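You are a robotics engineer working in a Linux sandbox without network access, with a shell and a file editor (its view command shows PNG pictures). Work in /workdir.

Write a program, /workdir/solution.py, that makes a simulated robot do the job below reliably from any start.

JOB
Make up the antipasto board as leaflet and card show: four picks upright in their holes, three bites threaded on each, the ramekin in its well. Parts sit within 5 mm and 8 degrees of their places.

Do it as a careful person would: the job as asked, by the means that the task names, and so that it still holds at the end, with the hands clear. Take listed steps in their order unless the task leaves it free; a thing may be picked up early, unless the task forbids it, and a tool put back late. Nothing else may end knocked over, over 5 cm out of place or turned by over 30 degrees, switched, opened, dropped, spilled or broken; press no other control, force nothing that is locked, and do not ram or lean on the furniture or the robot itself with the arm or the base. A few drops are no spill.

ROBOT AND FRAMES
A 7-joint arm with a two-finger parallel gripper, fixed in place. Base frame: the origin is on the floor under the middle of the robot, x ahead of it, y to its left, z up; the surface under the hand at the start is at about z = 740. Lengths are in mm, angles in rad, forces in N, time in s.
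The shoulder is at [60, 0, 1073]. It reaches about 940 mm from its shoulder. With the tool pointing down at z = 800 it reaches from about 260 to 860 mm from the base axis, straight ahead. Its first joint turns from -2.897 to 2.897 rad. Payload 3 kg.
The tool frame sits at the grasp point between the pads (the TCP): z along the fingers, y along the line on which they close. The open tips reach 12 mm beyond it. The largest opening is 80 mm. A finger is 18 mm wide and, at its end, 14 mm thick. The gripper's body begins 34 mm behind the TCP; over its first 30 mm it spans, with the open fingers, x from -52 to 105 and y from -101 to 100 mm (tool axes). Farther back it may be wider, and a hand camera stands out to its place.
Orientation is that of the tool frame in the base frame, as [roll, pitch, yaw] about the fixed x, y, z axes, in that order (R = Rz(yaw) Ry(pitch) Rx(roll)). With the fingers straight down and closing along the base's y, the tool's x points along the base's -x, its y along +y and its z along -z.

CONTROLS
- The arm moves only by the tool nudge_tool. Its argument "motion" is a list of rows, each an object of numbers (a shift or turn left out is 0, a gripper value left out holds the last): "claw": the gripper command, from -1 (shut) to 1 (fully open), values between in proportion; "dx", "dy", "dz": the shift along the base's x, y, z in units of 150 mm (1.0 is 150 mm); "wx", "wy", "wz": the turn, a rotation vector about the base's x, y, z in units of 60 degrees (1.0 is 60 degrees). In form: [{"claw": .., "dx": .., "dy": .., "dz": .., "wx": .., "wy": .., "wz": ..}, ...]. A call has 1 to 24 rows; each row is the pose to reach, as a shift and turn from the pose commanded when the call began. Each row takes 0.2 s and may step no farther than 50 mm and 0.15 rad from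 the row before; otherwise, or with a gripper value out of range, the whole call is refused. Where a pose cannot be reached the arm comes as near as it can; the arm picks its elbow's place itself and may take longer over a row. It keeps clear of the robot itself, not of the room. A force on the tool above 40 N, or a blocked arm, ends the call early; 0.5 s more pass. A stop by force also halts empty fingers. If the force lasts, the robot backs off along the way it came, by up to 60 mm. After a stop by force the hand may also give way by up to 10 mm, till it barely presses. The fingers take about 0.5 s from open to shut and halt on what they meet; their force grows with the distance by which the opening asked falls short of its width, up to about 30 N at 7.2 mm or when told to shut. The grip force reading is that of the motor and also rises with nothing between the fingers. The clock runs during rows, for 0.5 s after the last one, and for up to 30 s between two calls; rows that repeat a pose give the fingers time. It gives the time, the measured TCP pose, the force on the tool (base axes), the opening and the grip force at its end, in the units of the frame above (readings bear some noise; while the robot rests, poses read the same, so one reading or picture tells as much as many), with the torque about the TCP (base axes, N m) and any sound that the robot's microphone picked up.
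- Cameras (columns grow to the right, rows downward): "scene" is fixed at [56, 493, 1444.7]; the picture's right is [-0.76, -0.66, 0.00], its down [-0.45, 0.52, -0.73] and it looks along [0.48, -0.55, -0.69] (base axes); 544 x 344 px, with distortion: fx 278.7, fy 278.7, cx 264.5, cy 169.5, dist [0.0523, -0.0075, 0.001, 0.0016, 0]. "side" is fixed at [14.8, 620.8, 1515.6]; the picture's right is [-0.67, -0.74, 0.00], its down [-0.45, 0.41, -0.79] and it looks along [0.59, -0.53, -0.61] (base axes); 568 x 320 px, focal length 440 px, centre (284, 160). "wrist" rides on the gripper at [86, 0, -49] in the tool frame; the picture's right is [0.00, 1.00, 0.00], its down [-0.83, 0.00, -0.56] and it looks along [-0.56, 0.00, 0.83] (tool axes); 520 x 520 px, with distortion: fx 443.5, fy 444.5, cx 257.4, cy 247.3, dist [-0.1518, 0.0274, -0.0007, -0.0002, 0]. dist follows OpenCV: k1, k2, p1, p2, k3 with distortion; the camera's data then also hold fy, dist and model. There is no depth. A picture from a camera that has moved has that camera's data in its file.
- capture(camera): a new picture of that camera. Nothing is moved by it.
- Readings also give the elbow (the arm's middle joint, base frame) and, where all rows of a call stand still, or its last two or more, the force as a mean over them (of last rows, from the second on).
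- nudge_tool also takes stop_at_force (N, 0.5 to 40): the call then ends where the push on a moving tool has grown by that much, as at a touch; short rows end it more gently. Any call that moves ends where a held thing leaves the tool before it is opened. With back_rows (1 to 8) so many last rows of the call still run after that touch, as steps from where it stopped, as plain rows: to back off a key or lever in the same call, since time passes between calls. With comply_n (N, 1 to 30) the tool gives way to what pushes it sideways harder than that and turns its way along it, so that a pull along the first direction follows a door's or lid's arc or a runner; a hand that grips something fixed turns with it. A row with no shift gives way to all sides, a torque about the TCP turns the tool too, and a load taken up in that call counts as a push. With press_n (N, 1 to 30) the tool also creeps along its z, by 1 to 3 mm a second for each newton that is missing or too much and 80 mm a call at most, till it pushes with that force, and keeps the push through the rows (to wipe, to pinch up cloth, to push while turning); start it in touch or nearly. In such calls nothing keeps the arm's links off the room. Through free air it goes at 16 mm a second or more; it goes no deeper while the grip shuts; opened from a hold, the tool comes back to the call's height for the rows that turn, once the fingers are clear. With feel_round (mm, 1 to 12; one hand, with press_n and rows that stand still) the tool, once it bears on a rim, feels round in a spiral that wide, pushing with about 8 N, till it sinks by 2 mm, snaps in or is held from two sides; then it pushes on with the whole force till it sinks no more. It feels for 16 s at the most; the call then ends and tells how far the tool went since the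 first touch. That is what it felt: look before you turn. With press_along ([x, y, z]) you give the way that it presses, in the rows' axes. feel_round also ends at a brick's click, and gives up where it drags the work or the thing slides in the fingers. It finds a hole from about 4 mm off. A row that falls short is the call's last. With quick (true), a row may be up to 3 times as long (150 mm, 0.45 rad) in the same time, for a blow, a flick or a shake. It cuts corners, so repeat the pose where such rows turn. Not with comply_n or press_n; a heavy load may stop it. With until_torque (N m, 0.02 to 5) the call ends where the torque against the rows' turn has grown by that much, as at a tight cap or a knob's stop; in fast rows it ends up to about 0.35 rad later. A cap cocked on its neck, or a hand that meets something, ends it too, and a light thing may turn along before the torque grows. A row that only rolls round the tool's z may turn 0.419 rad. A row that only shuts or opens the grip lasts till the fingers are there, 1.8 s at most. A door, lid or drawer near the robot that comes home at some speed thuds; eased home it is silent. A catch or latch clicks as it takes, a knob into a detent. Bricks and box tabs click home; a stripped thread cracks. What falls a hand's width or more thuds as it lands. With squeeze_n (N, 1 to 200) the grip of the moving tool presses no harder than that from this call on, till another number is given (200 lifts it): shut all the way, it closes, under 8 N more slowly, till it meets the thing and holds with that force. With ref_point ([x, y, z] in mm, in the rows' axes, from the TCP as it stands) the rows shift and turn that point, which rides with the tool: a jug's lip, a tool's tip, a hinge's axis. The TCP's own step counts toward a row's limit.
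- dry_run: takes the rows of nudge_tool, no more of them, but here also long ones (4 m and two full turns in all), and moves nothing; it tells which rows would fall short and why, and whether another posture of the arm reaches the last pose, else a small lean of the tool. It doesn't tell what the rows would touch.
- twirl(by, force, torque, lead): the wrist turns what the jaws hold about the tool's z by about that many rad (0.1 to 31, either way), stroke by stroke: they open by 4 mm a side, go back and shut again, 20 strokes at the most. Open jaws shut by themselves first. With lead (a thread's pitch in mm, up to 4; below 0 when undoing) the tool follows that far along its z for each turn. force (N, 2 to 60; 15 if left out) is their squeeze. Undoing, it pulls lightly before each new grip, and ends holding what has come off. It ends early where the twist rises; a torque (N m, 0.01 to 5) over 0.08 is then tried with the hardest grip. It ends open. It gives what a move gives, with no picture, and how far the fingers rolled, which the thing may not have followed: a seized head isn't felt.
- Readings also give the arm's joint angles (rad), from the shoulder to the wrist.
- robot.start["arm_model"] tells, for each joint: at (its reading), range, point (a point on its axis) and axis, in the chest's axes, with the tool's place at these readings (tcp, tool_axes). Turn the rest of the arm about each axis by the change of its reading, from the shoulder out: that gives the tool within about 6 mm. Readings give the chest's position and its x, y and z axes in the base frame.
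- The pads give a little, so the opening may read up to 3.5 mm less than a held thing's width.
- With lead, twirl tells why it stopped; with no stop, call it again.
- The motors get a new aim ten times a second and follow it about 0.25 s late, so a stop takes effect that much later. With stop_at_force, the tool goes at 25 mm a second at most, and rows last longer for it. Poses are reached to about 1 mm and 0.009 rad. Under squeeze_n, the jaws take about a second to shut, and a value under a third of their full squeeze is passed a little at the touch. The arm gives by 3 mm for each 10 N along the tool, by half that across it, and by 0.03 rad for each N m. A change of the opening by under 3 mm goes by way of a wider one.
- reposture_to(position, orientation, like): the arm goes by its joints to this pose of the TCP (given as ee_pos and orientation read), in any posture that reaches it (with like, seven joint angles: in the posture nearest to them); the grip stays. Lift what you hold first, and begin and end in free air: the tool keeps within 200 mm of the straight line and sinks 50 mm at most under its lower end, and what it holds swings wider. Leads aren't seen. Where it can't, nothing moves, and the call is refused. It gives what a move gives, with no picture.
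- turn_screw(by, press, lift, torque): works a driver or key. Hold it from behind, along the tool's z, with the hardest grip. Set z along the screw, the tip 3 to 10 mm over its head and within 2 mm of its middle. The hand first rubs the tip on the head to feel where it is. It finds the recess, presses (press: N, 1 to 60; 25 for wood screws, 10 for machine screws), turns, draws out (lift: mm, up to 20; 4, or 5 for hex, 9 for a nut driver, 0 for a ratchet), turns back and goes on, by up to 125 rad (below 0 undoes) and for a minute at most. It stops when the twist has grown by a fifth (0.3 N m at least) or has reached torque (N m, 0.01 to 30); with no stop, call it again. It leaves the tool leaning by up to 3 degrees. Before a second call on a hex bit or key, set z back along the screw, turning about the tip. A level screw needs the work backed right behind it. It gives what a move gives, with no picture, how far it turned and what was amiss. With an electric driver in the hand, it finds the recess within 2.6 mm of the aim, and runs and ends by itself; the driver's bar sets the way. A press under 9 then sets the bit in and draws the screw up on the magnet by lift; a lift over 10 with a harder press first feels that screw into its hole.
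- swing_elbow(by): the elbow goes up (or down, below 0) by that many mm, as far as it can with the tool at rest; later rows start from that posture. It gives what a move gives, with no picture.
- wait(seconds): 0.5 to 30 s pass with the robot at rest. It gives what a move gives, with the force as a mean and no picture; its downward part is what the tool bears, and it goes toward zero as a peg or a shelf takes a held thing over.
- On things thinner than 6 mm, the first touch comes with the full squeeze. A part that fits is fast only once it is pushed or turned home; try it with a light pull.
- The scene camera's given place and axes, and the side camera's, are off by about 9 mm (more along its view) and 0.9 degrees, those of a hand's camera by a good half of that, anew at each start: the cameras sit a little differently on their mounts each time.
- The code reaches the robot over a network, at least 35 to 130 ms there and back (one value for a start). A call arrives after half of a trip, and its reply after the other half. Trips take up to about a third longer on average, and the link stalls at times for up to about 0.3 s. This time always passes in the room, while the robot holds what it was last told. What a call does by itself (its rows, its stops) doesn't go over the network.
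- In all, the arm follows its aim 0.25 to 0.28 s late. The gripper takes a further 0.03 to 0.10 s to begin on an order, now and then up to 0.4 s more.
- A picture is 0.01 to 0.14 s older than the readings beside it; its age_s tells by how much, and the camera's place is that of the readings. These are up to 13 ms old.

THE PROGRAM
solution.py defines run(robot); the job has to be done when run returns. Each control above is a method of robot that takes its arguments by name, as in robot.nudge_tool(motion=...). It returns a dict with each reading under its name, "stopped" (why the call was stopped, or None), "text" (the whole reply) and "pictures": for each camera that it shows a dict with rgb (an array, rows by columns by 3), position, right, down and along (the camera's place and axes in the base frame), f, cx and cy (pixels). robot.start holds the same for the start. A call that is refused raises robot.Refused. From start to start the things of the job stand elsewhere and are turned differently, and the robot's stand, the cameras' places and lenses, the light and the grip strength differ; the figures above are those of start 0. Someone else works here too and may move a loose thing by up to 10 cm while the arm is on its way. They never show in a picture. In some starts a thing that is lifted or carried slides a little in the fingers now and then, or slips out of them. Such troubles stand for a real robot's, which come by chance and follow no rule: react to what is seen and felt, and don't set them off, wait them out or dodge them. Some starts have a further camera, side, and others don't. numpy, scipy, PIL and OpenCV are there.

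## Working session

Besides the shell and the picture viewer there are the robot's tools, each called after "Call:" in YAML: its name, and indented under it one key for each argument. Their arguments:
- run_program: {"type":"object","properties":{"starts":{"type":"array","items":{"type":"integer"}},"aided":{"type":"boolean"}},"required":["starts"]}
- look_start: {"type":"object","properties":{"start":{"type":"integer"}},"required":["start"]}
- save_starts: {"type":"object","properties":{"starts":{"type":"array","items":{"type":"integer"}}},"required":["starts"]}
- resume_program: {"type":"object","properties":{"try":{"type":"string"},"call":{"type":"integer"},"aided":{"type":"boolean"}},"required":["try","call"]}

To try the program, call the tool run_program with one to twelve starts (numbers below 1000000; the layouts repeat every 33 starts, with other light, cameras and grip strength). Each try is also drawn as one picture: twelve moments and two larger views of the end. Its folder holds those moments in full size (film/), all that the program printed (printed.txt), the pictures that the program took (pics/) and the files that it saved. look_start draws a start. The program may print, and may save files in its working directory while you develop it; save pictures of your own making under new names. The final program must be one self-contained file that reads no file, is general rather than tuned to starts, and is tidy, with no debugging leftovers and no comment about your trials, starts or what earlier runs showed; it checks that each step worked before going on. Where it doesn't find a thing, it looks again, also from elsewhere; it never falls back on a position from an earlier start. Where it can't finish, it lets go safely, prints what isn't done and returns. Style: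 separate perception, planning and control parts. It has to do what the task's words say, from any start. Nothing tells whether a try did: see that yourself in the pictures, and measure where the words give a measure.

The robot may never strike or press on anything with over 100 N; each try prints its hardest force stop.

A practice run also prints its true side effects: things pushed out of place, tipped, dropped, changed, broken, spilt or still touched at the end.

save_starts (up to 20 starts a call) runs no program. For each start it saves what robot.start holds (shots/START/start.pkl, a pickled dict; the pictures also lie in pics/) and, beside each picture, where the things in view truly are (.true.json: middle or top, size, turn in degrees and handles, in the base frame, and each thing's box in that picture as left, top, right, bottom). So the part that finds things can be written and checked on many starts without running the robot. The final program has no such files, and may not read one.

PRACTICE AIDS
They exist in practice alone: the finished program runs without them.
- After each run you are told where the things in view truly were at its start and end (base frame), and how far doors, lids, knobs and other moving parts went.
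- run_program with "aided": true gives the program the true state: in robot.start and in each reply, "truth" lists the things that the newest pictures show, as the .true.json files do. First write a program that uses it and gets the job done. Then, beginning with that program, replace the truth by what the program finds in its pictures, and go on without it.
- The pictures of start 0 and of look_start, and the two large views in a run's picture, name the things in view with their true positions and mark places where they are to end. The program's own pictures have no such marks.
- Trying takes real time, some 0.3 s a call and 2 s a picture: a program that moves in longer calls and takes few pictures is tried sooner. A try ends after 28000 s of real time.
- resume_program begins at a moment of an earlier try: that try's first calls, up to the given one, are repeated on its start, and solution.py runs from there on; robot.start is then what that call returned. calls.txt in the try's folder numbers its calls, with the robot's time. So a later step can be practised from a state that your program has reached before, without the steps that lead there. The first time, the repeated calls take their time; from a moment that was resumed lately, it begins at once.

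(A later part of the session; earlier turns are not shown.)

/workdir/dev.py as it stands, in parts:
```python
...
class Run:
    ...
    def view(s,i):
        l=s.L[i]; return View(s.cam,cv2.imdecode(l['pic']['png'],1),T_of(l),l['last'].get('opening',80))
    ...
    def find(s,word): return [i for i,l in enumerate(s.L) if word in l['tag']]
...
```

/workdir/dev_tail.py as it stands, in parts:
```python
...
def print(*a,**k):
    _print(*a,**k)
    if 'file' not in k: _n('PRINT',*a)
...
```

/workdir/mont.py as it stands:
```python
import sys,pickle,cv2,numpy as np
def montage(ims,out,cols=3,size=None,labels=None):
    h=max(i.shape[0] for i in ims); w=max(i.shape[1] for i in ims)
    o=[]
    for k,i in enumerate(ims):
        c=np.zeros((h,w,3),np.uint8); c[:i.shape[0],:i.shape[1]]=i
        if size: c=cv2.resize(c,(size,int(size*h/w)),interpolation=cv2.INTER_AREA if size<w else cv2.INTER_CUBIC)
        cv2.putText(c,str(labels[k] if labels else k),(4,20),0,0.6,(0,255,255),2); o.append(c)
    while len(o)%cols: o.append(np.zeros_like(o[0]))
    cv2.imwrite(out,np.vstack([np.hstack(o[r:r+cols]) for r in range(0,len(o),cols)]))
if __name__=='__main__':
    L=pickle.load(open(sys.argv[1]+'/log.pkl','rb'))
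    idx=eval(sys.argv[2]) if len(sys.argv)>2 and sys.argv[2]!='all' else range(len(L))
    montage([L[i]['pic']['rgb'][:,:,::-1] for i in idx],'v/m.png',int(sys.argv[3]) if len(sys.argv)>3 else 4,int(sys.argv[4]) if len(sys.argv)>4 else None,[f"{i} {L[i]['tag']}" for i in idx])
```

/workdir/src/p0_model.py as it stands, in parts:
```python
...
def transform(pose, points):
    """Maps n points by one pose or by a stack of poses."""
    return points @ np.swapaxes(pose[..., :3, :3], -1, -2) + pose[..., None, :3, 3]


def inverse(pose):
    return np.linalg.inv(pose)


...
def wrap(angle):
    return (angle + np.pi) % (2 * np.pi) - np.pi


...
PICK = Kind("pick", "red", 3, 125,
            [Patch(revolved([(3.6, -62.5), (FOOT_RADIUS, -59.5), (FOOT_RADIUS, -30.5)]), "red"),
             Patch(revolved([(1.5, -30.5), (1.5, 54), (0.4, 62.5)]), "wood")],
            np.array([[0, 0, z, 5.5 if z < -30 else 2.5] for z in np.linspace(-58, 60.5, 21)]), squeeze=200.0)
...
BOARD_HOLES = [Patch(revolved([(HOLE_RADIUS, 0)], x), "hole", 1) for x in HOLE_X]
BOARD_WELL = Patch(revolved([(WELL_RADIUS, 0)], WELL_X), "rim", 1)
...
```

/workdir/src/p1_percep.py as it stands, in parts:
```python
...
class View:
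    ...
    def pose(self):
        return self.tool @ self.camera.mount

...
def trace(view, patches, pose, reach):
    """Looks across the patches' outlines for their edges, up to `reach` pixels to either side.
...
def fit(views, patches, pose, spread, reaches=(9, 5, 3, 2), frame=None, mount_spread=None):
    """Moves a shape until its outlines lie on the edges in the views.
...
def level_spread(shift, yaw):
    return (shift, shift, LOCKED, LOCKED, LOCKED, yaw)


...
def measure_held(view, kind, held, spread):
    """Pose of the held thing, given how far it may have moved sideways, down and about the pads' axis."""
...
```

```bash
cd /workdir && sed -n 330,630p src/p1_percep.py; cat dev_tail.py dev.py
```

```text
    grey = ndimage.binary_opening(ground_map(views, TABLE_Z, lambda view: greyness(view.rgb)) > 0.7, iterations=4)
    labels, count = ndimage.label(grey)
    sizes = ndimage.sum(grey, labels, range(count + 1))
    points = np.vstack([MAP_POINTS[sizes[labels] > 0.2 * sizes.max()], [(0, 0)]])
    return cv2.convexHull(points.astype(np.float32))


def find_panels(views, board):
    """Leaflet and card, found by the straight foot of their front faces."""
    def local(pose):
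        return (MAP_POINTS - pose[:2, 3]) @ pose[:2, :2]

    ground = ground_map(views, TABLE_Z, paperness)
    ground[np.all(np.abs(local(board)) < BOARD_SIZE[:2] / 2 + 25, axis=-1) & (ground < 0.45)] = 0
    bearing = np.arctan2(MAP_POINTS[..., 1], MAP_POINTS[..., 0])
    panels = []
    for size in PANEL_SIZES:
        y = size[0] / 2
        areas = [(0, 10, -y, y, 0.7), (10, 110, -y, y, 0.9), (-20, -3, -y, y, -1.2),
                 (0, 16, y + 4, y + 28, -0.2), (0, 16, -y - 28, -y - 4, -0.2)]
        score, place, yaw = best_match(ground, areas, np.arange(-1.6, 1.9, 0.05), lambda a: np.abs(wrap(bearing - a)) < 0.9)
        if score > 0.2:
            face = Patch(panel_face(*size), "white")
            pose = fit(views, [face], yawed(yaw, (*place, TABLE_Z)), level_spread(8, 0.04), (6, 4, 3)).pose
            panels.append((pose, size))
            ground[(local(pose)[..., 0] > -10) & (np.abs(local(pose)[..., 1]) < y + 5)] = 0
    return panels


def calibrate(views, board):
    """Corrects the camera's mount and the board's pose together, on the board's holes."""
    fit_mount = (6, 6, 6, 0.012, 0.012, 0.012)
    rough = fit(views, [BOARD_BODY], board, level_spread(15, 0.05), (24, 14, 8, 4), mount_spread=fit_mount)
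    return fit(views, BOARD_HOLES + [BOARD_WELL], rough.pose, level_spread(3, 0.02), (5, 3, 2, 2), mount_spread=fit_mount)


# ---- loose things

def blob_radius(kind):
    """Radius of the largest circle within the coloured part of a thing."""
    return {PICK: FOOT_RADIUS, SALAMI: 14.0, CHEESE: 11.5}.get(kind, kind.width / 2)


def resting_pose(view, pixel, height, world):
    """Upright pose whose origin shows at a pixel and is a given height over the surface under it."""
    place = view.at_height(pixel, TABLE_Z + 8 + height)
    return make_pose(view.at_height(pixel, world.support_z(place) + height))


def fit_outline(view, kind, pose):
    """Slides a thing along the surface that it rests on until it suits a view."""
    reach = np.clip(6 * view.scale_at(pose[:3, 3]), 5, 20)
    return fit([view], visible_patches(kind, pose), pose, level_spread(4, LOCKED), (reach, reach / 2, 2), make_pose(pose[:3, 3]))


def pick_at(view, pixel, world):
    """Pose of a pick whose foot shows at a pixel. Its stem tells whether it stands or lies; None without a stem."""
    def stem_share(pose):
        return fit([view], PICK.patches[1:], pose, level_spread(0.5, LOCKED), (3, 2), make_pose(pose[:3, 3])).share

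    foot_z = TABLE_Z + SOCKET_SIZE[2] - SOCKET_DEPTH
    standing = fit_outline(view, PICK, make_pose((*view.at_height(pixel, foot_z + 22)[:2], foot_z + PICK.height / 2))).pose
    share = stem_share(standing)
    if share > 0.2:
        return standing
    rest = resting_pose(view, pixel, FOOT_RADIUS, world)
    laid = make_pose(turn=(0, np.pi / 2, 0)) @ make_pose((PICK.height - FOOT_LENGTH) / 2 * UP)
    feet = [fit([view], PICK.patches[:1], rest @ yawed(yaw) @ laid, level_spread(3, 0.3), (6, 3), rest)
            for yaw in np.arange(6) * np.pi / 6]
    foot = max(feet, key=lambda f: f.merit).pose @ inverse(laid)
    lying = max((fit([view], PICK.patches, foot @ yawed(yaw) @ laid, level_spread(2, 0.1), (14, 6, 3, 2), foot).pose
                 for yaw in (0, np.pi)), key=stem_share)
    return lying if stem_share(lying) > share + 0.12 else standing if share > 0.08 else None


def prominence(values, size):
    """How far a spot up to a given size in pixels stands out from its surroundings."""
    return values - cv2.morphologyEx(cv2.blur(values, (5, 5)), cv2.MORPH_OPEN, np.ones((size, size), np.uint8))


def colour_mask(view, colour, scale, ground):
    """Pixels of a colour within a region, with specks, glints and bores filled in."""
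    smooth = cv2.GaussianBlur(view.rgb, (0, 0), max(0.5, 0.7 * scale))
    red, blue = chroma(smooth)
    mask = ground & (likeness(colour, smooth) > 0.5)
    if colour == "white":       # brighter than the table, or at least creamier
        size = int(38 * scale)
        mask &= (blue < -0.03) & ((prominence(np.log(smooth.min(axis=2) + 5), size) > 0.3) | (prominence(-blue, size) > 0.07))
    if colour == "blue":        # deeper than the blue of the prep board
        mask = ndimage.binary_opening(mask & (blue - red > 0.52))
    gap = int((16 if colour == "blue" else 2.5) * scale) | 1
    mask = cv2.morphologyEx(mask.astype(np.uint8), cv2.MORPH_CLOSE, cv2.getStructuringElement(cv2.MORPH_ELLIPSE, (gap, gap)))
    for contour in cv2.findContours(mask, cv2.RETR_EXTERNAL, cv2.CHAIN_APPROX_SIMPLE)[0]:
        cv2.fillPoly(mask, [cv2.convexHull(contour) if colour == "blue" else contour], 1)
    return mask


def open_ground(view, world):
    """The pixels in which a loose thing could show."""
    ground = view.free.copy()
    for pose, size in world.panels:
        face = panel_face(size[0] + 8, size[1])
        ground &= ~view.cover(transform(pose, np.vstack([face, face * (-1, 1, 1) + (2 * face[-1, 0], 0, 0)])))
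    for thing in world.placed():
        ground &= ~view.cover(transform(thing.pose, thing.kind.patches[0].points * 1.15))
    return ground


def spot_things(view, world):
    """The loose things that a view shows, each with a rough pose."""
    ground, things = open_ground(view, world), []
    scale = view.scale_at(view.at_height(view.camera.centre, TABLE_Z + 15))
    for colour in ("blue", "green", "yellow", "red", "white"):
        depth = cv2.distanceTransform(colour_mask(view, colour, scale, ground), cv2.DIST_L2, 5)
        rows, columns = np.indices(depth.shape)
        for _ in range(25):
            row, column = np.unravel_index(np.argmax(depth), depth.shape)
            radius = depth[row, column]
            if radius < 2.0:
                break
            distance = np.hypot(rows - row, columns - column)
            blob = (distance < 1.6 * radius + 1) & (depth > 0)
            pixel = np.array([columns[blob].mean(), rows[blob].mean()])
            depth[distance < 1.9 * radius + 2] = 0
            if view.free[distance < 1.3 * radius + 1].all() and world.table_margin(view.at_height(pixel, TABLE_Z + 15)) > -15:
                kind = name_blob(view, colour, pixel, radius, distance)
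                pose = kind and confirm_blob(view, kind, pixel, world)
                if pose is not None:
                    things.append(Thing(kind, pose))
                    ground &= ~view.cover(transform(pose, kind.patches[0].points))
                    depth[~ground] = 0
    return things


def name_blob(view, colour, pixel, radius, distance):
    """The kind of thing that a blob of a colour and an inner radius (pixels) is, or None."""
    size = radius / view.scale_at(view.at_height(pixel, TABLE_Z + 18))
    core, ring = view.rgb[distance <= 0.8 * radius], view.rgb[(distance > 1.7 * radius) & (distance < 2.2 * radius + 1)]
    if colour == "red":
        kind = PICK if size < 7.8 else TOMATO if chroma(core.mean(axis=0))[0] > 1.05 else SALAMI
    else:
        kind = {"green": OLIVE, "yellow": CHEESE, "white": MOZZARELLA, "blue": RAMEKIN}[colour]
    if not 0.6 < size / blob_radius(kind) < 1.5 or np.mean(likeness("red", ring) > 0.5) > 0.4 or core.max() < 20:
        return None
    return None if kind is MOZZARELLA and likeness("white", core).mean() < 0.6 else kind


def confirm_blob(view, kind, pixel, world):
    """Pose of the thing at a pixel, or None. Kinds whose colour occurs elsewhere too must also show their shape."""
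    if kind is PICK:
        return pick_at(view, pixel, world)
    pose = resting_pose(view, pixel, kind.height / 2, world)
    if kind in (MOZZARELLA, RAMEKIN):
        result = fit_outline(view, kind, pose)
        return result.pose if result.share > 0.45 else None
    return pose


def update_things(world, view):
    """Brings the list of loose things up to date with a view."""
    seen, unseen = spot_things(view, world), list(world.things)
    pairs = [(norm(old.middle[:2] - new.middle[:2]), old, new) for old in unseen for new in seen if old.kind is new.kind]
    for distance, old, new in sorted(pairs, key=lambda pair: pair[0]):
        if distance < 26 and old in unseen and new in seen:
            old.pose, old.missed = new.pose, 0
            unseen.remove(old)
            seen.remove(new)
    for old in unseen:
        if in_full_view(view, old.kind, old.pose):
            taken = any(norm(old.middle - other.middle) < 15 for other in world.things + seen if other not in unseen)
            old.missed = old.missed + 1 if taken or fit_outline(view, old.kind, old.pose).share < 0.5 else 0
    world.things = [thing for thing in world.things if thing.missed < 2] + seen


def in_full_view(view, kind, pose):
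    points = transform(pose, kind.patches[0].points)
    middle = points.mean(axis=0)
    return bool(view.shows(view.project(middle + 1.5 * (points - middle))).all())


def bore_axes(view, kind, centre):
    """Axes that the two darkest spots on a bite would stand for."""
    scale = view.scale_at(centre)
    grey = np.log(cv2.GaussianBlur(view.rgb.max(axis=2), (0, 0), 1.0 * scale) + 10)
    size = int(10 * scale) | 1
    dips = cv2.morphologyEx(grey, cv2.MORPH_BLACKHAT, cv2.getStructuringElement(cv2.MORPH_ELLIPSE, (size, size)))
    rows, columns = np.indices(grey.shape)
    middle = view.project(centre[None])[0]
    dips[np.hypot(columns - middle[0], rows - middle[1]) > 0.97 * kind.height / 2 * scale] = 0
    axes = []
    for _ in range(2):
        row, column = np.unravel_index(np.argmax(dips), dips.shape)
        if dips[row, column] < 0.08:
            break
        dips[np.hypot(columns - column, rows - row) < 5 * scale] = 0
        ray, offset = view.ray((column, row)), view.pose[:3, 3] - centre
        aside = offset - ray * (offset @ ray)
        axes.append(aside - ray * np.sqrt(max((kind.height / 2) ** 2 - aside @ aside, 0)))
    return axes


def measure_bite(views, kind, pose):
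    """A bite's pose in any attitude, from its outline and its bore."""
    spins = (0, np.pi / 6, np.pi / 3) if kind.square else (0,)
    rough = [fit(views, kind.patches[:1], pose @ yawed(spin), (6, 6, 6, LOCKED, LOCKED, LOCKED), (12, 6, 3)) for spin in spins]
    centre = max(rough, key=lambda f: f.merit).pose[:3, 3]
    axes = [UP] + [axis for view in views for axis in bore_axes(view, kind, centre)]
    starts = [along_axis(centre, axis, spin) for axis in axes for spin in spins]
    starts += [along_axis(centre, (np.cos(a), np.sin(a), 0)) for a in np.arange(6) * np.pi / 6]
    spread = (2, 2, 2, 0.2, 0.2, 0.3 if kind.square else LOCKED)
    return max((fit(views, kind.patches, start, spread, (5, 3, 2, 2)) for start in starts), key=lambda f: f.merit)


def measure(views, thing):
    """The pose of a loose thing from close views, with its z pointing upward."""
    kind = thing.kind
    if kind not in BITES:
        spread = (5, 5, 5, 0.1, 0.1, 0.1) if is_lying(thing.pose) else (6, 6, 0.5, 0.01, 0.01, LOCKED)
        return fit(views, visible_patches(kind, thing.pose), thing.pose, spread, (14, 8, 4, 2, 2))
    best = measure_bite(views, kind, thing.pose)
    if best.pose[2, 2] < 0:
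        best.pose = best.pose @ make_pose(turn=(np.pi, 0, 0))
    if tilt_of(best.pose) < 0.15:
        upright = yawed(np.arctan2(best.pose[1, 0], best.pose[0, 0]), best.pose[:3, 3])
        level = fit(views, kind.patches, upright, (2, 2, 2, LOCKED, LOCKED, 0.1 if kind.square else LOCKED), (3, 2))
        if level.hits > 0.9 * best.hits:
            return level
    return best


def above(patch, z):
    """The part of a patch over a height."""
    return Patch(np.maximum(patch.points, (-np.inf, -np.inf, z)), patch.colour)


def visible_patches(kind, pose):
    """The patches of a loose thing; for a standing pick, without the end that its socket hides."""
    sunk = SOCKET_DEPTH - kind.height / 2
    return [above(patch, sunk) for patch in kind.patches] if stands_in_socket(kind, pose) else kind.patches


def board_patches(world):
    """What shows of the board as it stands: its body, its empty holes and the stems in the others."""
    picks, ramekin = world.steps[0], world.steps[-1][0]
    holes = [Patch(transform(slot.pose, PICK.patches[1].points), "wood") if slot.filled else hole
             for slot, hole in zip(picks, BOARD_HOLES)]
    return [BOARD_BODY] + holes + ([] if ramekin.filled else [BOARD_WELL])


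def measure_held(view, kind, held, spread):
    """Pose of the held thing, given how far it may have moved sideways, down and about the pads' axis."""
    across, down, swing = spread
    pads = view.tool @ make_pose(turn=(0, np.arctan2(-view.tool[2, 0], -view.tool[2, 2]), 0))
    pivot = pads @ make_pose(transform(inverse(pads), (view.tool @ held)[None, :3, 3])[0] * (kind in BITES))
    turns = np.arange(-3, 4) * swing if swing > 0.1 else [0.0]
    slides = np.arange(0, min(kind.height / 2, 30), 6.0) if down > 2 else [0.0]
    fits = []
    for turn, slide in product(turns, slides):
        start = pivot @ make_pose(slide * UP, (0, turn, 0)) @ inverse(pivot) @ view.tool @ held
        result = fit([view], kind.patches, start, (across, LOCKED, down, 0.004, min(swing, 0.15), LOCKED), (20, 10, 5, 3, 2), pivot)
        fits.append((result.merit - 3 * abs(turn) - 0.5 * slide, result))
    return max(fits, key=lambda pair: pair[0])[1]


def measure_tip(views, board, slot):
    """How far the tip of a bite's pick stands from over its hole, as a shift in base axes."""
    hole = board @ make_pose((slot.pose[0, 3], 0, -HOLE_DEPTH))
    pick = hole @ make_pose(PICK.height / 2 * UP)
    bare = above(PICK.patches[1], slot.pose[2, 3] + HOLE_DEPTH - PICK.height / 2)
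    result = fit(views, [bare], pick, (0.3, 0.3, LOCKED, 0.015, 0.015, LOCKED), (14, 7, 4, 2), hole)
    return (result.pose - pick)[:3] @ (0, 0, PICK.height / 2, 1) * (1, 1, 0) * (result.share > 0.3)


def colour_share(view, kind, pose):
    """How much of the place where a thing should be shows its colour; 0 if the view misses that place."""
    inner = view.cover(transform(pose, 0.8 * kind.patches[0].points))
    if np.count_nonzero(inner & view.free) < 0.5 * np.count_nonzero(inner) + 1:
        return 0.0
    smooth = cv2.GaussianBlur(view.rgb, (0, 0), view.scale_at(pose[:3, 3]))
    return float(likeness(kind.colour, smooth[inner & view.free]).mean())


def sits_in_place(view, kind, place):
    """Whether a view shows a thing in its place on the board."""
    if kind in BITES:
        return colour_share(view, kind, place) > 0.55
    showing = above(kind.patches[0], (HOLE_DEPTH if kind is PICK else WELL_DEPTH) - kind.height / 2)
    result = fit([view], [showing], place, (1.0, 1.0, 2.0, 0.01, 0.01, LOCKED), (8, 4, 2))
    return result.share > 0.4 and norm((result.pose - place)[:3, 3]) < 4


def board_is_still_there(view, world):
    result = fit([view], board_patches(world), world.board, level_spread(3, 0.02), (8, 4, 2))
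    return result.tried < 60 or result.share > 0.25 and norm((result.pose - world.board)[:3, 3]) < 2


import pickle as _pk, sys as _sys, traceback as _tb, time as _tm
_run=run; _LOG=[]; _NOTE=open('trace.txt','w')
def _n(*a):
    print(*a,file=_NOTE); _NOTE.flush()
def _tag():
    f=_sys._getframe(2); names=[]; extra={}
    while f:
        if type(f.f_locals.get('self')).__name__=='Job' and 'searches' in vars(f.f_locals['self']):
            names.append(f.f_code.co_name); job=f.f_locals['self']
            for k in ('slot','thing'):
                o=f.f_locals.get(k)
                if o is not None and k not in extra and hasattr(o,'kind'): extra[k]=(getattr(o,'label',''),o.kind.name,o.pose.copy())
            extra['load']=job.load and (job.load[0].name,job.load[1].copy()); extra['mount']=job.camera.mount.copy(); extra['board']=job.world.board
            extra['filled']=[s.filled for s in job.world.slots]; extra['prep']=job.world.prep; extra['panels']=job.world.panels; extra['table']=job.world.table
            extra['things']=[(t.kind.name,t.pose.copy(),t.missed) for t in job.world.things]
        f=f.f_back
    return '<'.join(n for n in names if n not in ('run','fill','view')),extra
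class _Proxy:
    def __init__(s,r): s._r=r; s.start=r.start; s.Refused=r.Refused; s.last=r.start; s.n=0; s.pics=0
    def __getattr__(s,name):
        def call(**kw):
            r=getattr(s._r,name)(**kw); s.n+=1; tag,extra=_tag()
            if name=='capture':
                s.pics+=1; pic=dict(r['pictures'][kw['camera']]); pic['png']=cv2.imencode('.png',pic.pop('rgb'))[1]
                last={k:v for k,v in s.last.items() if k not in('pictures','truth','text')}
                _LOG.append(dict(tag=tag,n=s.n,cam=kw['camera'],pic=pic,p=np.array(last['ee_pos']),R=Rotation.from_euler('xyz',last['orientation']).as_matrix(),truth=r.get('truth'),last=last,**extra))
                nm=extra.get('load') and extra['load'][0]
                tr=[t for t in r.get('truth') or [] if nm and nm in t['name'] and 'board' not in t['name'] and (nm!='olive' or 'ramekin' not in t['name'])]
                msg=''
                if tr:
                    T=make_pose(last['ee_pos'],Rotation.from_euler('xyz',last['orientation']).as_rotvec()); t=min(tr,key=lambda t:norm(t['centre']-(T@extra['load'][1])[:3,3]))
                    msg='TRUE held %s tilt %s'%(np.round(transform(inverse(T),np.array([t['centre']]))[0],1),t['tilt'])
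                _n(s.n,'pic',len(_LOG)-1,tag,msg)
            else:
                s.last=r; k={a:b for a,b in kw.items() if a!='motion'}
                _n(s.n,'t%.0f'%r['time_s'],name[:5],len(kw.get('motion',[])),k or '',tag,r['ee_pos'],'op',r['opening'],'F',r['wrist_force'],'q',np.round(r['joint angles'],1).tolist(),('STOP '+str(r['stopped'])[:70]) if r['stopped'] else '', 'SOUND '+str(r['sound']) if r.get('sound') else '')
                if s.n==1: _n('keys',list(r.keys()))
                for w in ('thud','click','crack','sound','heard'):
                    if w in r['text']: _n('HEARD',r['text'][max(0,r['text'].index(w)-60):][:160].replace('\n',' ')); break
            return r
        return call
def _wrap(name,show):
    f=globals()[name]
    def g(*a,**k):
        r=f(*a,**k); _n('   ',name,show(r,*a,**k)); return r
    globals()[name]=g
_fs=lambda r:'%s tilt %.0f share %.2f/%d'%(np.round(r.pose[:3,3],1),np.degrees(tilt_of(r.pose)),r.share,r.tried)
_fit=fit
def fit(views,patches,pose,*a,**k):
    r=_fit(views,patches,pose,*a,**k); who=_sys._getframe(1).f_code.co_name
    who=_sys._getframe(2).f_code.co_name if who=='fit_outline' else who
    if who in ('reach_round','board_is_still_there','sits_in_place','measure_tip','relocate_board','measure_spin'): _n('    fit',who,'d',np.round((r.pose-pose)[:3,3],1),_fs(r))
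    return r
_wrap('measure',lambda r,v,t,*a:t.kind.name+' '+_fs(r))
_wrap('calibrate',lambda r,v,b:_fs(r)+' mount %s'%np.round(v[0].camera.mount[:3,3],1))
_wrap('measure_held',lambda r,v,k,h,*a:'%s was %s now %s turn %s share %.2f/%d'%(k.name,np.round(h[:3,3],1),np.round((inverse(v.tool)@r.pose)[:3,3],1),np.round(np.degrees(turn_between(h,inverse(v.tool)@r.pose)),1),r.share,r.tried))
_wrap('colour_share',lambda r,v,k,p:'%s %.2f'%(k.name,r))
_wrap('measure_tip',lambda r,*a:'%s'%np.round(r,1))
_print=print
def print(*a,**k):
    _print(*a,**k)
    if 'file' not in k: _n('PRINT',*a)
def run(robot):
    t0=_tm.time(); p=_Proxy(robot)
    try: _run(p)
    except Exception: print(_tb.format_exc()[-900:])
    finally:
        _n('real %.0f s'%(_tm.time()-t0))
        if 'truth' in robot.start: _LOG.insert(len(_LOG),dict(cam='start',truth=robot.start['truth']))
        _pk.dump(_LOG,open('log.pkl','wb')); _pk.dump({k:v for k,v in robot.start.items()},open('start.pkl','wb'))
import pickle,glob,numpy as np,cv2,time,sys
from mont import montage
exec(''.join(open(f).read() for f in sorted(glob.glob('/workdir/src/p*.py'))))
np.set_printoptions(precision=2,suppress=True,linewidth=200)
KINDS={k.name:k for k in BITES+(PICK,RAMEKIN)}
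def T_of(l):
    T=np.eye(4); T[:3,:3]=l['R']; T[:3,3]=l['p']; return T
class Run:
    def __init__(s,run):
        A=pickle.load(open(f'runs/{run}/log.pkl','rb')); s.L=[l for l in A if l['cam']=='wrist']; s.truth0=next((l['truth'] for l in A if l['cam']=='start'),None)
        S=s.S=pickle.load(open(f'runs/{run}/start.pkl','rb')); s.cam=Camera(S['pictures']['wrist'],make_pose(S['ee_pos'],Rotation.from_euler('xyz',S['orientation']).as_rotvec()))
        s.nominal=s.cam.mount.copy(); s.cam.mount=s.L[-1]['mount'].copy(); s.cam.slack=1.5
    def view(s,i):
        l=s.L[i]; return View(s.cam,cv2.imdecode(l['pic']['png'],1),T_of(l),l['last'].get('opening',80))
    def world(s,i):
        l=s.L[i]; w=World(); w.board,w.prep,w.panels,w.table=l['board'],l['prep'],l['panels'],l['table']
        for sl,f in zip(w.slots,l['filled']): sl.filled=f
        w.things=[Thing(KINDS[n],p.copy(),m) for n,p,m in l['things']]; return w
    def find(s,word): return [i for i,l in enumerate(s.L) if word in l['tag']]
def canvas(v,z=1,gain=1.5):
    im=(v.rgb[:,:,::-1]*gain*(0.6+0.4*v.free[...,None])).clip(0,255).astype(np.uint8); return cv2.resize(im,None,fx=z,fy=z,interpolation=cv2.INTER_CUBIC)
def draw(im,v,patches,pose,z=1,col=(0,255,255),sp=4):
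    for p in patches:
        P=transform(pose,p.points); s=v.pose[:3,3]-P.mean(0)
        if p.facing and p.facing*pose[:3,2]@s<0.1*norm(s): continue
        for u in outline(v,P,sp)[1]:
            if abs(u).max()<2000: cv2.circle(im,(int((u[0]+.5)*z),int((u[1]+.5)*z)),0 if z<2 else 1,col,-1)
def crop(im,v,pt,half,z=1):
    u=(v.project(np.array([pt],float))[0]*z).astype(int); p=cv2.copyMakeBorder(im,*[half*z]*4,cv2.BORDER_CONSTANT); u=np.clip(u,0,im.shape[0]-1); return p[u[1]:u[1]+2*half*z,u[0]:u[0]+2*half*z]
```

```bash
cd /workdir && ls runs | grep 014; R=$(ls -d runs/014_*7 | grep -v 27); echo $R; grep -n -v "^keys" $R/trace.txt | cut -c1-230 | sed -n 1,110p
```

```text
014_start23
014_start24
014_start25
014_start26
014_start27
014_start29
014_start30
014_start31
014_start32
014_start4
014_start7
014_start9
runs/014_start7
1:1 t2 nudge 6  overview<sweep<survey [446.5, -101.5, 1129.4] op 79.9 F [-0.1, 0.1, -0.6] q [0.1, -0.5, -0.3, 2.4, -0.1, 1.3, 0.1]  
3:2 pic 0 overview<sweep<survey 
4:3 t4 nudge 8  overview<sweep<survey [356.5, -270.6, 1128.7] op 79.9 F [0.0, -0.2, 0.3] q [-0.2, -0.5, -0.5, 2.4, -0.2, 1.3, 0.2]  
5:4 pic 1 overview<sweep<survey 
6:5 t6 nudge 8  overview<sweep<survey [199.0, -375.6, 1130.9] op 79.9 F [-0.9, 0.1, -0.4] q [-0.5, -0.6, -0.6, 2.4, -0.3, 1.3, 0.3]  
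7:6 pic 2 overview<sweep<survey 
8:7 t12 nudge 22  overview<sweep<survey [450.3, 89.1, 1130.9] op 79.9 F [1.1, 0.6, 0.4] q [0.3, -0.5, -0.1, 2.4, -0.0, 1.3, 0.0]  
9:8 pic 3 overview<sweep<survey 
10:9 t14 nudge 8  overview<sweep<survey [365.4, 258.6, 1130.1] op 79.9 F [0.3, -1.1, 0.3] q [0.5, -0.5, 0.1, 2.4, 0.1, 1.3, -0.1]  
11:10 pic 4 overview<sweep<survey 
12:11 t16 nudge 8  overview<sweep<survey [209.8, 370.2, 1130.1] op 79.9 F [0.5, 0.1, 0.7] q [0.8, -0.5, 0.3, 2.4, 0.2, 1.3, -0.1]  
13:12 pic 5 overview<sweep<survey 
14:13 t34 nudge 19  go<look_at<calibrate<survey [529.3, 135.5, 962.1] op 79.9 F [0.1, -0.3, 0.1] q [0.3, -0.0, 0.0, 2.4, -0.0, 0.8, 0.0]  
15:14 pic 6 look_at<calibrate<survey 
16:15 t38 nudge 18  go<look_at<calibrate<survey [591.4, 234.0, 896.3] op 79.9 F [-0.7, -0.1, -0.2] q [0.5, 0.3, -0.0, 2.1, 0.0, 0.7, 1.4]  
17:16 pic 7 look_at<calibrate<survey 
18:17 t44 nudge 24  go<look_at<calibrate<survey [600.8, 102.2, 896.5] op 79.9 F [0.3, -0.2, 0.3] q [-0.0, 0.3, 0.2, 2.2, -0.1, 0.7, -0.9]  
19:18 t46 nudge 10  go<look_at<calibrate<survey [598.4, 73.9, 896.8] op 79.9 F [0.1, -0.4, 0.5] q [-0.1, 0.3, 0.3, 2.2, -0.1, 0.7, -1.4]  
20:19 pic 8 look_at<calibrate<survey 
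21:20 t50 nudge 16  go<look_at<calibrate<survey [655.7, 142.1, 928.9] op 79.9 F [-0.1, 0.2, -0.5] q [-0.1, 0.4, 0.4, 2.0, -0.2, 0.8, -2.5]  
22:21 pic 9 look_at<calibrate<survey 
23:    calibrate [603.5 157.7 772. ] tilt 0 share 0.90/674 mount [ 88.7   1.7 -56.9]
24:22 t65 nudge 17  go<look_at<examine<pick_up [491.0, 268.4, 923.1] op 16.3 F [-0.1, -0.7, -0.8] q [0.1, 0.1, 0.4, 2.4, -0.1, 0.7, -1.2]  
25:23 pic 10 look_at<examine<pick_up 
26:24 t70 nudge 16  go<look_at<examine<pick_up [519.5, 310.5, 922.9] op 16.3 F [0.6, -0.7, -0.4] q [0.0, 0.3, 0.6, 2.2, -0.2, 0.7, -2.4]  
27:25 pic 11 look_at<examine<pick_up 
28:26 t71 swing 0 {'by': 150} pick_up [519.5, 310.5, 922.9] op 16.3 F [-0.9, -0.5, 0.3] q [0.0, 0.3, 0.6, 2.2, -0.2, 0.7, -2.4]  
29:    measure pick [478.3 307.3 812.5] tilt 0 share 0.75/190
30:27 t74 nudge 9  go<reach_round<pick_up [477.4, 307.0, 901.7] op 16.3 F [0.6, 0.7, 0.1] q [0.1, 0.2, 0.5, 2.3, -0.2, 0.6, -1.8]  
31:28 pic 12 reach_round<pick_up 
32:    fit reach_round d [-0.3  0.3  0. ] [478.  307.6 812.5] tilt 0 share 0.85/107
33:29 t75 nudge 2  reach_round<pick_up [478.6, 307.2, 887.1] op 16.3 F [1.3, 0.3, 0.4] q [0.1, 0.2, 0.5, 2.3, -0.2, 0.6, -1.8]  
34:30 t78 nudge 10 {'stop_at_force': 4.0} reach_round<pick_up [478.1, 307.4, 851.0] op 16.3 F [0.4, 0.1, -0.3] q [0.2, 0.3, 0.4, 2.3, -0.3, 0.5, -1.7]  
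35:31 t79 nudge 2 {'squeeze_n': 200.0} pick_up [478.1, 307.4, 851.1] op 1.9 F [-0.3, -0.3, -0.5] q [0.2, 0.3, 0.4, 2.3, -0.3, 0.5, -1.7]  
36:32 pic 13 pick_up TRUE held [ 0.   0.3 38.1] tilt 0
37:    measure_held pick was [-0.1  0.  38.5] now [-0.5 -0.5 38.4] turn [ 0.8 -0.1  0. ] share 0.57/124
38:33 t81 nudge 7  pick_up [477.8, 307.4, 896.1] op 1.9 F [0.8, 0.0, 0.6] q [0.1, 0.2, 0.5, 2.3, -0.2, 0.6, -1.8]  
39:34 t86 nudge 24  go<hover<put_in [602.8, 285.0, 997.5] op 1.9 F [0.3, 0.5, 0.6] q [0.3, 0.3, 0.2, 1.9, -0.1, 1.0, -0.1]  
40:35 t88 nudge 6  go<hover<put_in [613.6, 281.5, 1005.2] op 1.9 F [0.2, 0.6, 0.5] q [0.3, 0.3, 0.2, 1.9, -0.1, 1.0, 0.1]  
41:36 pic 14 hover<put_in TRUE held [-0.6 -0.2 38.2] tilt 1
42:    measure_held pick was [-0.5 -0.5 38.4] now [-0.1 -0.6 37.7] turn [0.1 0.4 0. ] share 0.68/122
43:    fit board_is_still_there d [ 1.9 -0.8  0. ] [605.4 156.9 772. ] tilt 0 share 0.86/241
44:37 t93 nudge 19  go<overview<relocate_board<hover<put_in [458.9, 31.6, 1129.8] op 1.9 F [-0.3, 0.1, -0.5] q [0.1, -0.5, 0.0, 2.4, 0.0, 1.3, -0.0]  
45:38 pic 15 overview<relocate_board<hover<put_in TRUE held [-0.   0.6 38.8] tilt 3
46:39 t96 nudge 10  go<overview<relocate_board<hover<put_in [414.6, 184.4, 1128.9] op 1.9 F [0.3, -0.4, 0.0] q [0.3, -0.5, 0.2, 2.4, 0.1, 1.3, -0.1]  
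47:40 pic 16 overview<relocate_board<hover<put_in TRUE held [-0.3  0.2 37.9] tilt 3
48:41 t101 nudge 12  go<look_at<relocate_board<hover<put_in [476.4, 189.2, 1037.3] op 1.9 F [0.1, -0.3, -0.9] q [0.1, -0.2, 0.3, 2.4, 0.1, 1.0, 0.6]  
49:42 pic 17 look_at<relocate_board<hover<put_in TRUE held [-0.6 -0.1 38.3] tilt 0
50:43 t106 nudge 24  go<look_at<relocate_board<hover<put_in [540.9, 45.4, 1037.9] op 1.9 F [-0.5, -0.2, 0.5] q [0.1, -0.2, 0.0, 2.3, 0.0, 1.0, -0.9]  
51:44 pic 18 look_at<relocate_board<hover<put_in TRUE held [-0.6  0.1 38.9] tilt 0
52:    fit relocate_board d [ 0.6 -1.   0. ] [604.2 158.2 772. ] tilt 0 share 0.82/681
53:45 t110 nudge 15  go<hover<put_in [614.2, 283.7, 1005.6] op 1.9 F [-0.4, -0.4, -0.3] q [0.3, 0.3, 0.2, 1.9, -0.0, 1.0, 0.1]  
54:46 pic 19 hover<put_in TRUE held [ 0.2 -0.1 38.6] tilt 1
55:    measure_held pick was [-0.1 -0.6 37.7] now [ 0.  -0.6 37.2] turn [-0.   0.2  0. ] share 0.69/122
56:47 t113 nudge 9  insert<put_in [614.4, 283.5, 877.6] op 1.9 F [-0.9, 0.2, 0.9] q [0.3, 0.5, 0.1, 1.9, -0.1, 0.7, 0.1]  
57:48 t114 nudge 18 {'stop_at_force': 4.0} insert<put_in [615.1, 283.7, 872.9] op 1.9 F [0.2, -0.3, -1.1] q [0.3, 0.5, 0.1, 1.9, -0.1, 0.7, 0.1] STOP stopped in row 6: the force on the tool changed by as much as was aske 
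58:49 t116 nudge 6  insert<put_in [614.9, 283.4, 896.6] op 1.9 F [0.0, 0.4, 0.4] q [0.3, 0.4, 0.2, 1.9, -0.1, 0.8, 0.1]  
59:50 pic 20 insert<put_in TRUE held [-0.  -0.1 38.6] tilt 1
60:    measure_held pick was [ 0.1 -0.6 38.4] now [ 0.  -0.6 36.9] turn [-0. -0.  0.] share 0.57/122
61:51 t118 nudge 3  insert<put_in [615.6, 282.4, 877.2] op 1.9 F [-0.1, -0.4, -1.1] q [0.3, 0.5, 0.1, 1.9, -0.1, 0.7, 0.1]  
62:52 t119 nudge 18 {'stop_at_force': 4.0} insert<put_in [615.1, 283.0, 872.9] op 1.9 F [0.3, -0.4, 0.5] q [0.3, 0.5, 0.1, 1.9, -0.1, 0.7, 0.1] STOP stopped in row 5: the force on the tool changed by as much as was aske 
63:53 t121 nudge 6  insert<put_in [614.8, 283.1, 897.5] op 1.9 F [0.5, 0.0, 0.0] q [0.3, 0.4, 0.2, 1.9, -0.1, 0.8, 0.1]  
64:54 pic 21 insert<put_in TRUE held [-0.2  0.2 38.5] tilt 1
65:    measure_held pick was [ 0.  -0.6 38.4] now [ 0.  -0.6 36.9] turn [-0.  0.  0.] share 0.59/122
66:55 t123 nudge 3  insert<put_in [614.8, 282.8, 877.7] op 1.9 F [0.7, -0.3, 0.0] q [0.3, 0.5, 0.1, 1.9, -0.1, 0.7, 0.1]  
67:56 t124 nudge 18 {'stop_at_force': 4.0} insert<put_in [615.3, 282.7, 872.9] op 1.9 F [-0.1, -1.1, -0.2] q [0.3, 0.5, 0.1, 1.9, -0.1, 0.7, 0.1] STOP stopped in row 5: the force on the tool changed by as much as was aske 
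68:57 t126 nudge 6  insert<put_in [615.4, 282.2, 896.5] op 1.9 F [-0.1, 0.2, 0.0] q [0.3, 0.4, 0.2, 1.9, -0.1, 0.8, 0.1]  
69:58 pic 22 insert<put_in TRUE held [-0.5 -0.1 38.5] tilt 1
70:    measure_held pick was [ 0.1 -0.6 38.4] now [ 0.  -0.6 37.1] turn [-0.  -0.1  0. ] share 0.59/122
71:59 t128 nudge 3  insert<put_in [616.2, 282.7, 876.9] op 1.9 F [-1.0, 0.0, 0.5] q [0.3, 0.5, 0.1, 1.9, -0.1, 0.7, 0.1]  
72:60 t130 nudge 18 {'stop_at_force': 4.0} insert<put_in [616.6, 282.2, 871.9] op 1.9 F [0.8, -0.4, 0.3] q [0.3, 0.5, 0.1, 1.9, -0.1, 0.7, 0.1] STOP stopped in row 6: the force on the tool changed by as much as was aske 
73:61 t131 nudge 6  insert<put_in [615.8, 282.4, 896.2] op 1.9 F [0.1, 0.1, 0.0] q [0.3, 0.4, 0.2, 1.9, -0.1, 0.8, 0.1]  
74:62 pic 23 insert<put_in TRUE held [-0.4 -0.  39.2] tilt 1
75:    measure_held pick was [ 0.  -0.6 37.4] now [ 0.1 -0.6 36.9] turn [0.  0.1 0. ] share 0.57/122
76:63 t133 nudge 3  insert<put_in [614.0, 282.7, 877.1] op 1.9 F [0.3, -0.5, -1.2] q [0.3, 0.5, 0.1, 2.0, -0.1, 0.7, 0.1]  
77:64 t134 nudge 18 {'stop_at_force': 4.0} insert<put_in [615.0, 282.8, 872.7] op 1.9 F [-0.5, 0.0, 0.1] q [0.3, 0.5, 0.1, 1.9, -0.1, 0.7, 0.1] STOP stopped in row 5: the force on the tool changed by as much as was aske 
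78:65 t136 nudge 6  insert<put_in [614.5, 283.2, 897.1] op 1.9 F [0.3, -0.2, 0.5] q [0.3, 0.4, 0.2, 1.9, -0.1, 0.8, 0.1]  
79:66 pic 24 insert<put_in TRUE held [-0.4 -0.  39.1] tilt 1
80:    measure_held pick was [ 0.1 -0.6 38.2] now [ 0.1 -0.6 36.9] turn [-0.  0.  0.] share 0.59/122
81:67 t138 nudge 3  insert<put_in [616.1, 284.3, 878.0] op 1.9 F [0.5, -0.3, -0.3] q [0.3, 0.5, 0.2, 1.9, -0.1, 0.7, 0.1]  
82:68 t139 nudge 18 {'stop_at_force': 4.0} insert<put_in [616.3, 284.1, 872.9] op 1.9 F [-0.2, -1.5, 1.1] q [0.3, 0.5, 0.1, 1.9, -0.1, 0.7, 0.1] STOP stopped in row 6: the force on the tool changed by as much as was aske 
83:69 t141 nudge 6  insert<put_in [615.9, 284.3, 896.7] op 1.9 F [-0.5, -0.3, -0.1] q [0.3, 0.4, 0.2, 1.9, -0.1, 0.8, 0.1]  
84:70 pic 25 insert<put_in TRUE held [-0.1  0.1 38.7] tilt 1
85:    measure_held pick was [ 0.1 -0.6 38.4] now [ 0.2 -0.6 36.9] turn [-0.  0.  0.] share 0.60/122
86:71 t142 nudge 3  insert<put_in [614.7, 282.2, 876.8] op 1.9 F [0.1, 0.1, -0.1] q [0.3, 0.5, 0.2, 1.9, -0.1, 0.7, 0.1]  
87:72 t147 nudge 18 {'stop_at_force': 4.0} insert<put_in [615.4, 281.6, 855.0] op 1.9 F [-0.2, -0.2, 0.3] q [0.3, 0.5, 0.1, 1.9, -0.1, 0.7, 0.1] STOP stopped in row 18: the force on the tool changed by as much as was ask 
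88:73 t148 nudge 2  put_in [615.4, 281.6, 855.0] op 15.9 F [-0.2, -0.6, 0.9] q [0.3, 0.5, 0.1, 1.9, -0.1, 0.7, 0.1]  
89:74 t150 nudge 7  put_in [614.0, 282.0, 923.5] op 15.9 F [0.2, 0.2, -0.7] q [0.3, 0.4, 0.2, 1.9, -0.1, 0.8, 0.1]  
90:75 pic 26 put_in 
91:    fit sits_in_place d [ 0.1 -1.   0. ] [615.5 281.8 816.5] tilt 0 share 0.74/21
92:76 t152 nudge 8  go<look_at<examine<pick_up [442.1, 315.0, 922.4] op 15.9 F [0.6, 0.3, 0.0] q [0.4, 0.1, 0.3, 2.4, -0.0, 0.7, -0.1]  
93:77 pic 27 look_at<examine<pick_up 
94:78 t157 nudge 17  go<look_at<examine<pick_up [493.1, 312.9, 921.9] op 15.9 F [-0.7, 0.3, 0.0] q [0.3, 0.2, 0.4, 2.3, -0.1, 0.7, -1.4]  
95:79 pic 28 look_at<examine<pick_up 
96:    measure pick [470.2 345.8 812.8] tilt 0 share 0.87/192
97:80 t159 nudge 3  go<reach_round<pick_up [469.3, 346.1, 902.6] op 15.9 F [1.0, -0.1, 0.1] q [0.3, 0.2, 0.4, 2.3, -0.2, 0.7, -1.4]  
98:81 pic 29 reach_round<pick_up 
99:    fit reach_round d [0.1 0.8 0. ] [470.3 346.6 812.8] tilt 0 share 0.88/106
100:82 t160 nudge 2  reach_round<pick_up [470.6, 345.8, 888.0] op 15.9 F [0.3, -0.7, 0.3] q [0.3, 0.3, 0.4, 2.3, -0.2, 0.6, -1.4]  
101:83 t163 nudge 10 {'stop_at_force': 4.0} reach_round<pick_up [470.6, 346.3, 851.5] op 15.9 F [0.7, 1.1, -0.6] q [0.3, 0.4, 0.4, 2.3, -0.2, 0.6, -1.3]  
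102:84 t164 nudge 2 {'squeeze_n': 200.0} pick_up [470.6, 346.3, 851.5] op 2.4 F [-0.1, -0.7, 0.1] q [0.3, 0.4, 0.4, 2.3, -0.2, 0.6, -1.3]  
103:85 pic 30 pick_up TRUE held [-1.  -0.1 38.5] tilt 0
104:    measure_held pick was [-0.3  0.  38.7] now [-0.5 -0.5 38.7] turn [ 0.8 -0.   0. ] share 0.57/123
105:86 t166 nudge 7  pick_up [471.3, 346.0, 897.0] op 2.4 F [-0.6, 0.2, 0.0] q [0.3, 0.3, 0.4, 2.3, -0.2, 0.7, -1.4]  
106:87 t172 nudge 24  go<hover<put_in [609.6, 225.5, 1005.4] op 2.4 F [-0.2, 0.3, -0.3] q [0.3, 0.2, 0.1, 2.0, -0.0, 1.0, -0.0]  
107:88 t173 nudge 2  go<hover<put_in [610.3, 224.6, 1005.2] op 2.4 F [0.2, -0.6, 0.5] q [0.3, 0.2, 0.1, 2.0, -0.0, 1.0, -0.0]  
108:89 pic 31 hover<put_in TRUE held [ 0.2 -0.  39.2] tilt 1
109:    measure_held pick was [-0.5 -0.5 38.7] now [-0.3 -0.5 38.4] turn [-0.   0.3  0. ] share 0.60/123
110:    fit board_is_still_there d [ 1.3 -1.   0. ] [605.5 157.2 772. ] tilt 0 share 0.83/328
111:90 t176 nudge 9  insert<put_in [609.8, 223.7, 877.7] op 2.4 F [0.7, -0.6, -0.6] q [0.3, 0.4, 0.1, 2.1, -0.0, 0.7, -0.0]  
```

```bash
cd /workdir && cat > t21.py <<'E'
from dev import *
import os,re
for d in sorted(glob.glob('runs/01[34]_*')):
    r=Run(os.path.basename(d))
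    i=r.find('examine')[0]
    B=r.L[i]['board']
    tr=[t for l in r.L for t in (l['truth'] or []) if 'board' in t['name'] and 'prep' not in t['name']]
    t=tr[0]
    txt=open(d+'/trace.txt').read()
    n=len(re.findall(r'pic \d+ insert<',txt))
    m=re.findall(r'measure_held pick was .*? turn \[(.*?)\]',txt)[0]
    print(d[5:],t['name'],np.round(B[:2,3]-t['centre'][:2],1),'yaw %.2f'%np.degrees(wrap(2*(np.arctan2(B[1,0],B[0,0])-np.radians(t.get('turn',t.get('yaw',0)))))/2),'mount',np.round((r.cam.mount-r.nominal)[:3,3],1),'retries',n,m)
print(t)
E
python3 t21.py
```

```text
013_start10 antipasto board [-0.2 -1. ] yaw -0.37 mount [ 4.6  3.1 -7. ] retries 0 -0.3 -0.  -0.1
013_start11 antipasto board [ 0.1 -0.7] yaw 0.48 mount [ 3.9 -7.5 -7.9] retries 0 0.2 0.  0. 
013_start13 antipasto board [-0.5  0.2] yaw -0.34 mount [1.5 4.8 0.7] retries 1  0.1 -0.   0. 
013_start15 antipasto board [-0.4 -0.4] yaw -0.35 mount [-3.6 -0.4  9.8] retries 0 -0.3 -0.1 -0.1
013_start17 antipasto board [-0.1  0.1] yaw 0.79 mount [-0.5  4.  -3.5] retries 21  0.5 -0.  -0.1
013_start18 antipasto board [-0.3 -0.6] yaw -0.81 mount [-2.1  7.6 -0.6] retries 1 -0.1 -0.  -0. 
013_start19 antipasto board [-0.1  0.2] yaw 0.57 mount [ 1.7 -4.2  0.3] retries 0 -0.1 -0.1 -0. 
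013_start21 antipasto board [-0.3 -0.1] yaw 0.30 mount [-1.5  1.7 -6.8] retries 0  0.5 -0.1  0. 
013_start22 antipasto board [ 0.3 -0.5] yaw 0.27 mount [0.9 2.7 2.6] retries 0  0.1 -0.1  0. 
013_start28 antipasto board [ 0.2 -0.6] yaw 0.29 mount [-9.9 -1.3  0.3] retries 0 -0.1  0.  -0. 
013_start5 antipasto board [-0.5  0.5] yaw -0.32 mount [-4.8  6.6  2.1] retries 0 -0.2  0.   0. 
013_start8 antipasto board [-0.2 -0.1] yaw -0.01 mount [-6.4  1.  -1.9] retries 0 -0.2 -0.   0. 
014_start23 antipasto board [-0.1 -0.6] yaw -0.41 mount [ 1.3 -1.5 -6.3] retries 0 -0.2 -0.1 -0. 
014_start24 antipasto board [ 0.1 -0.1] yaw -0.27 mount [-0.   3.3 -4.9] retries 0  0.1 -0.   0. 
014_start25 antipasto board [-0.1  0.4] yaw -0.29 mount [-2.1 -3.8 -0. ] retries 4 -0.3 -0.1 -0. 
014_start26 antipasto board [-0.7  0. ] yaw 0.51 mount [-3.1  4.7  2.2] retries 0  0.1  0.  -0. 
014_start27 antipasto board [0.1 0.2] yaw 0.20 mount [ 2.1 -0.6 -1.3] retries 3 -0.2  0.  -0. 
014_start29 antipasto board [-0.4  0.3] yaw -0.25 mount [-5.6 -0.6  2.7] retries 0  0. -0. -0.
014_start30 antipasto board [-0.1  0.2] yaw -0.12 mount [0.4 1.6 1.7] retries 0 -0. -0. -0.
014_start31 antipasto board [ 0.1 -0.6] yaw -0.40 mount [-2.3 -6.4  3.2] retries 0  0.2 -0.   0. 
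014_start32 antipasto board [-0.2 -0.1] yaw 0.48 mount [-8.2 -2.1  5.3] retries 0  0.6  0.  -0. 
014_start4 antipasto board [-0.1  0. ] yaw -0.23 mount [-0.3 -4.9 -7.2] retries 0 -0.6 -0.1  0. 
014_start7 antipasto board [-0.5 -0.3] yaw 1.05 mount [ 2.6  1.  -7.5] retries 34  0.8 -0.1  0. 
014_start9 antipasto board [0.1 0.1] yaw -0.37 mount [ 0.1  5.7 -7.3] retries 0 -0.2 -0.  -0. 
{'name': 'antipasto board', 'centre': [364.0, 512.0, 756.0], 'size': [320.0, 119.0, 32.0], 'yaw': 43.0, 'tilt': 0, 'foot_top_z': [740.0, 772.0]}
```

```bash
cd /workdir && cat > t22.py <<'E'
from dev import *
import os,re
out=[]
for d in sorted(glob.glob('runs/01[34]_*')):
    r=Run(os.path.basename(d))
    i=r.find('examine')[0]
    B=r.L[i]['board']
    t=[t for l in r.L for t in (l['truth'] or []) if 'antipasto board' in t['name']][0]
    ic=r.find('calibrate'); io=r.find('sweep'); ih=r.find('hover')[0]; ip=[k for k,l in enumerate(r.L) if l['tag']=='pick_up'][0]
    m0=r.cam.mount.copy(); row=[]
    for idx in (ic,ic+io,ic+[ih]):
        r.cam.mount=m0.copy()
        V=[r.view(k) for k in idx]
        f=fit(V,BOARD_HOLES+[BOARD_WELL],B,level_spread(3,0.02),(3,2,2),mount_spread=(6,6,6,.012,.012,.012))
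        v=r.view(ip); held=r.L[ip]['load'][1]
        h=measure_held(v,PICK,held,(0.6,0.2,0.004)); H=inverse(v.tool)@h.pose
        foot=transform(H,np.array([[0,0,-62.5]]))[0]
        row+=[np.degrees(wrap(2*(np.arctan2(f.pose[1,0],f.pose[0,0])-np.radians(t['yaw'])))/2),foot[1]]
    out.append(row); print(d[5:],np.round(row,2))
print(np.sqrt(np.mean(np.square(out),0)))
E
python3 t22.py
```

```text
013_start10 [-0.38  0.53 -0.04  0.27 -0.14  0.24]
013_start11 [ 0.44 -0.43  0.45 -0.54  0.39 -0.35]
013_start13 [-0.34 -0.21 -0.29  0.   -0.33 -0.27]
013_start15 [-0.35  0.38 -0.15  0.19 -0.12  0.35]
013_start17 [ 0.77 -0.84  0.31  0.58  0.41  0.16]
013_start18 [-0.75  0.23 -0.64  0.1  -0.68  0.24]
013_start19 [ 0.57  0.25  0.51  0.14  0.38 -0.08]
013_start21 [ 0.24 -0.61 -0.01  0.11 -0.06  0.15]
013_start22 [ 0.26 -0.22  0.22  0.11  0.29 -0.17]
013_start28 [ 0.28  0.07  0.34 -0.01  0.45  0.3 ]
013_start5 [-0.3   0.46 -0.38  0.5  -0.31  0.46]
013_start8 [-0.03  0.46  0.06  0.19 -0.05  0.47]
014_start23 [-0.48  0.51 -0.22 -0.35 -0.31  0.11]
014_start24 [-0.27 -0.06 -0.17  0.24 -0.28 -0.05]
014_start25 [-0.28  0.56 -0.42  0.16 -0.29  0.44]
014_start26 [ 0.51 -0.14  0.37  0.24  0.44 -0.17]
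014_start27 [ 0.2   0.38 -0.01  0.02  0.12  0.3 ]
014_start29 [-0.24  0.15 -0.25  0.29 -0.26  0.13]
014_start30 [-0.1   0.2  -0.14  0.13 -0.19  0.02]
014_start31 [-0.41 -0.2  -0.5  -0.07 -0.53 -0.12]
014_start32 [ 0.46 -1.01  0.08 -0.23  0.04  0.14]
014_start4 [-0.22  0.75 -0.31  0.65 -0.2   0.75]
014_start7 [ 1.05 -1.28  0.51 -0.13  0.49 -0.  ]
014_start9 [-0.41  0.5  -0.19  0.34 -0.37  0.53]
[0.45 0.53 0.32 0.29 0.34 0.31]
```

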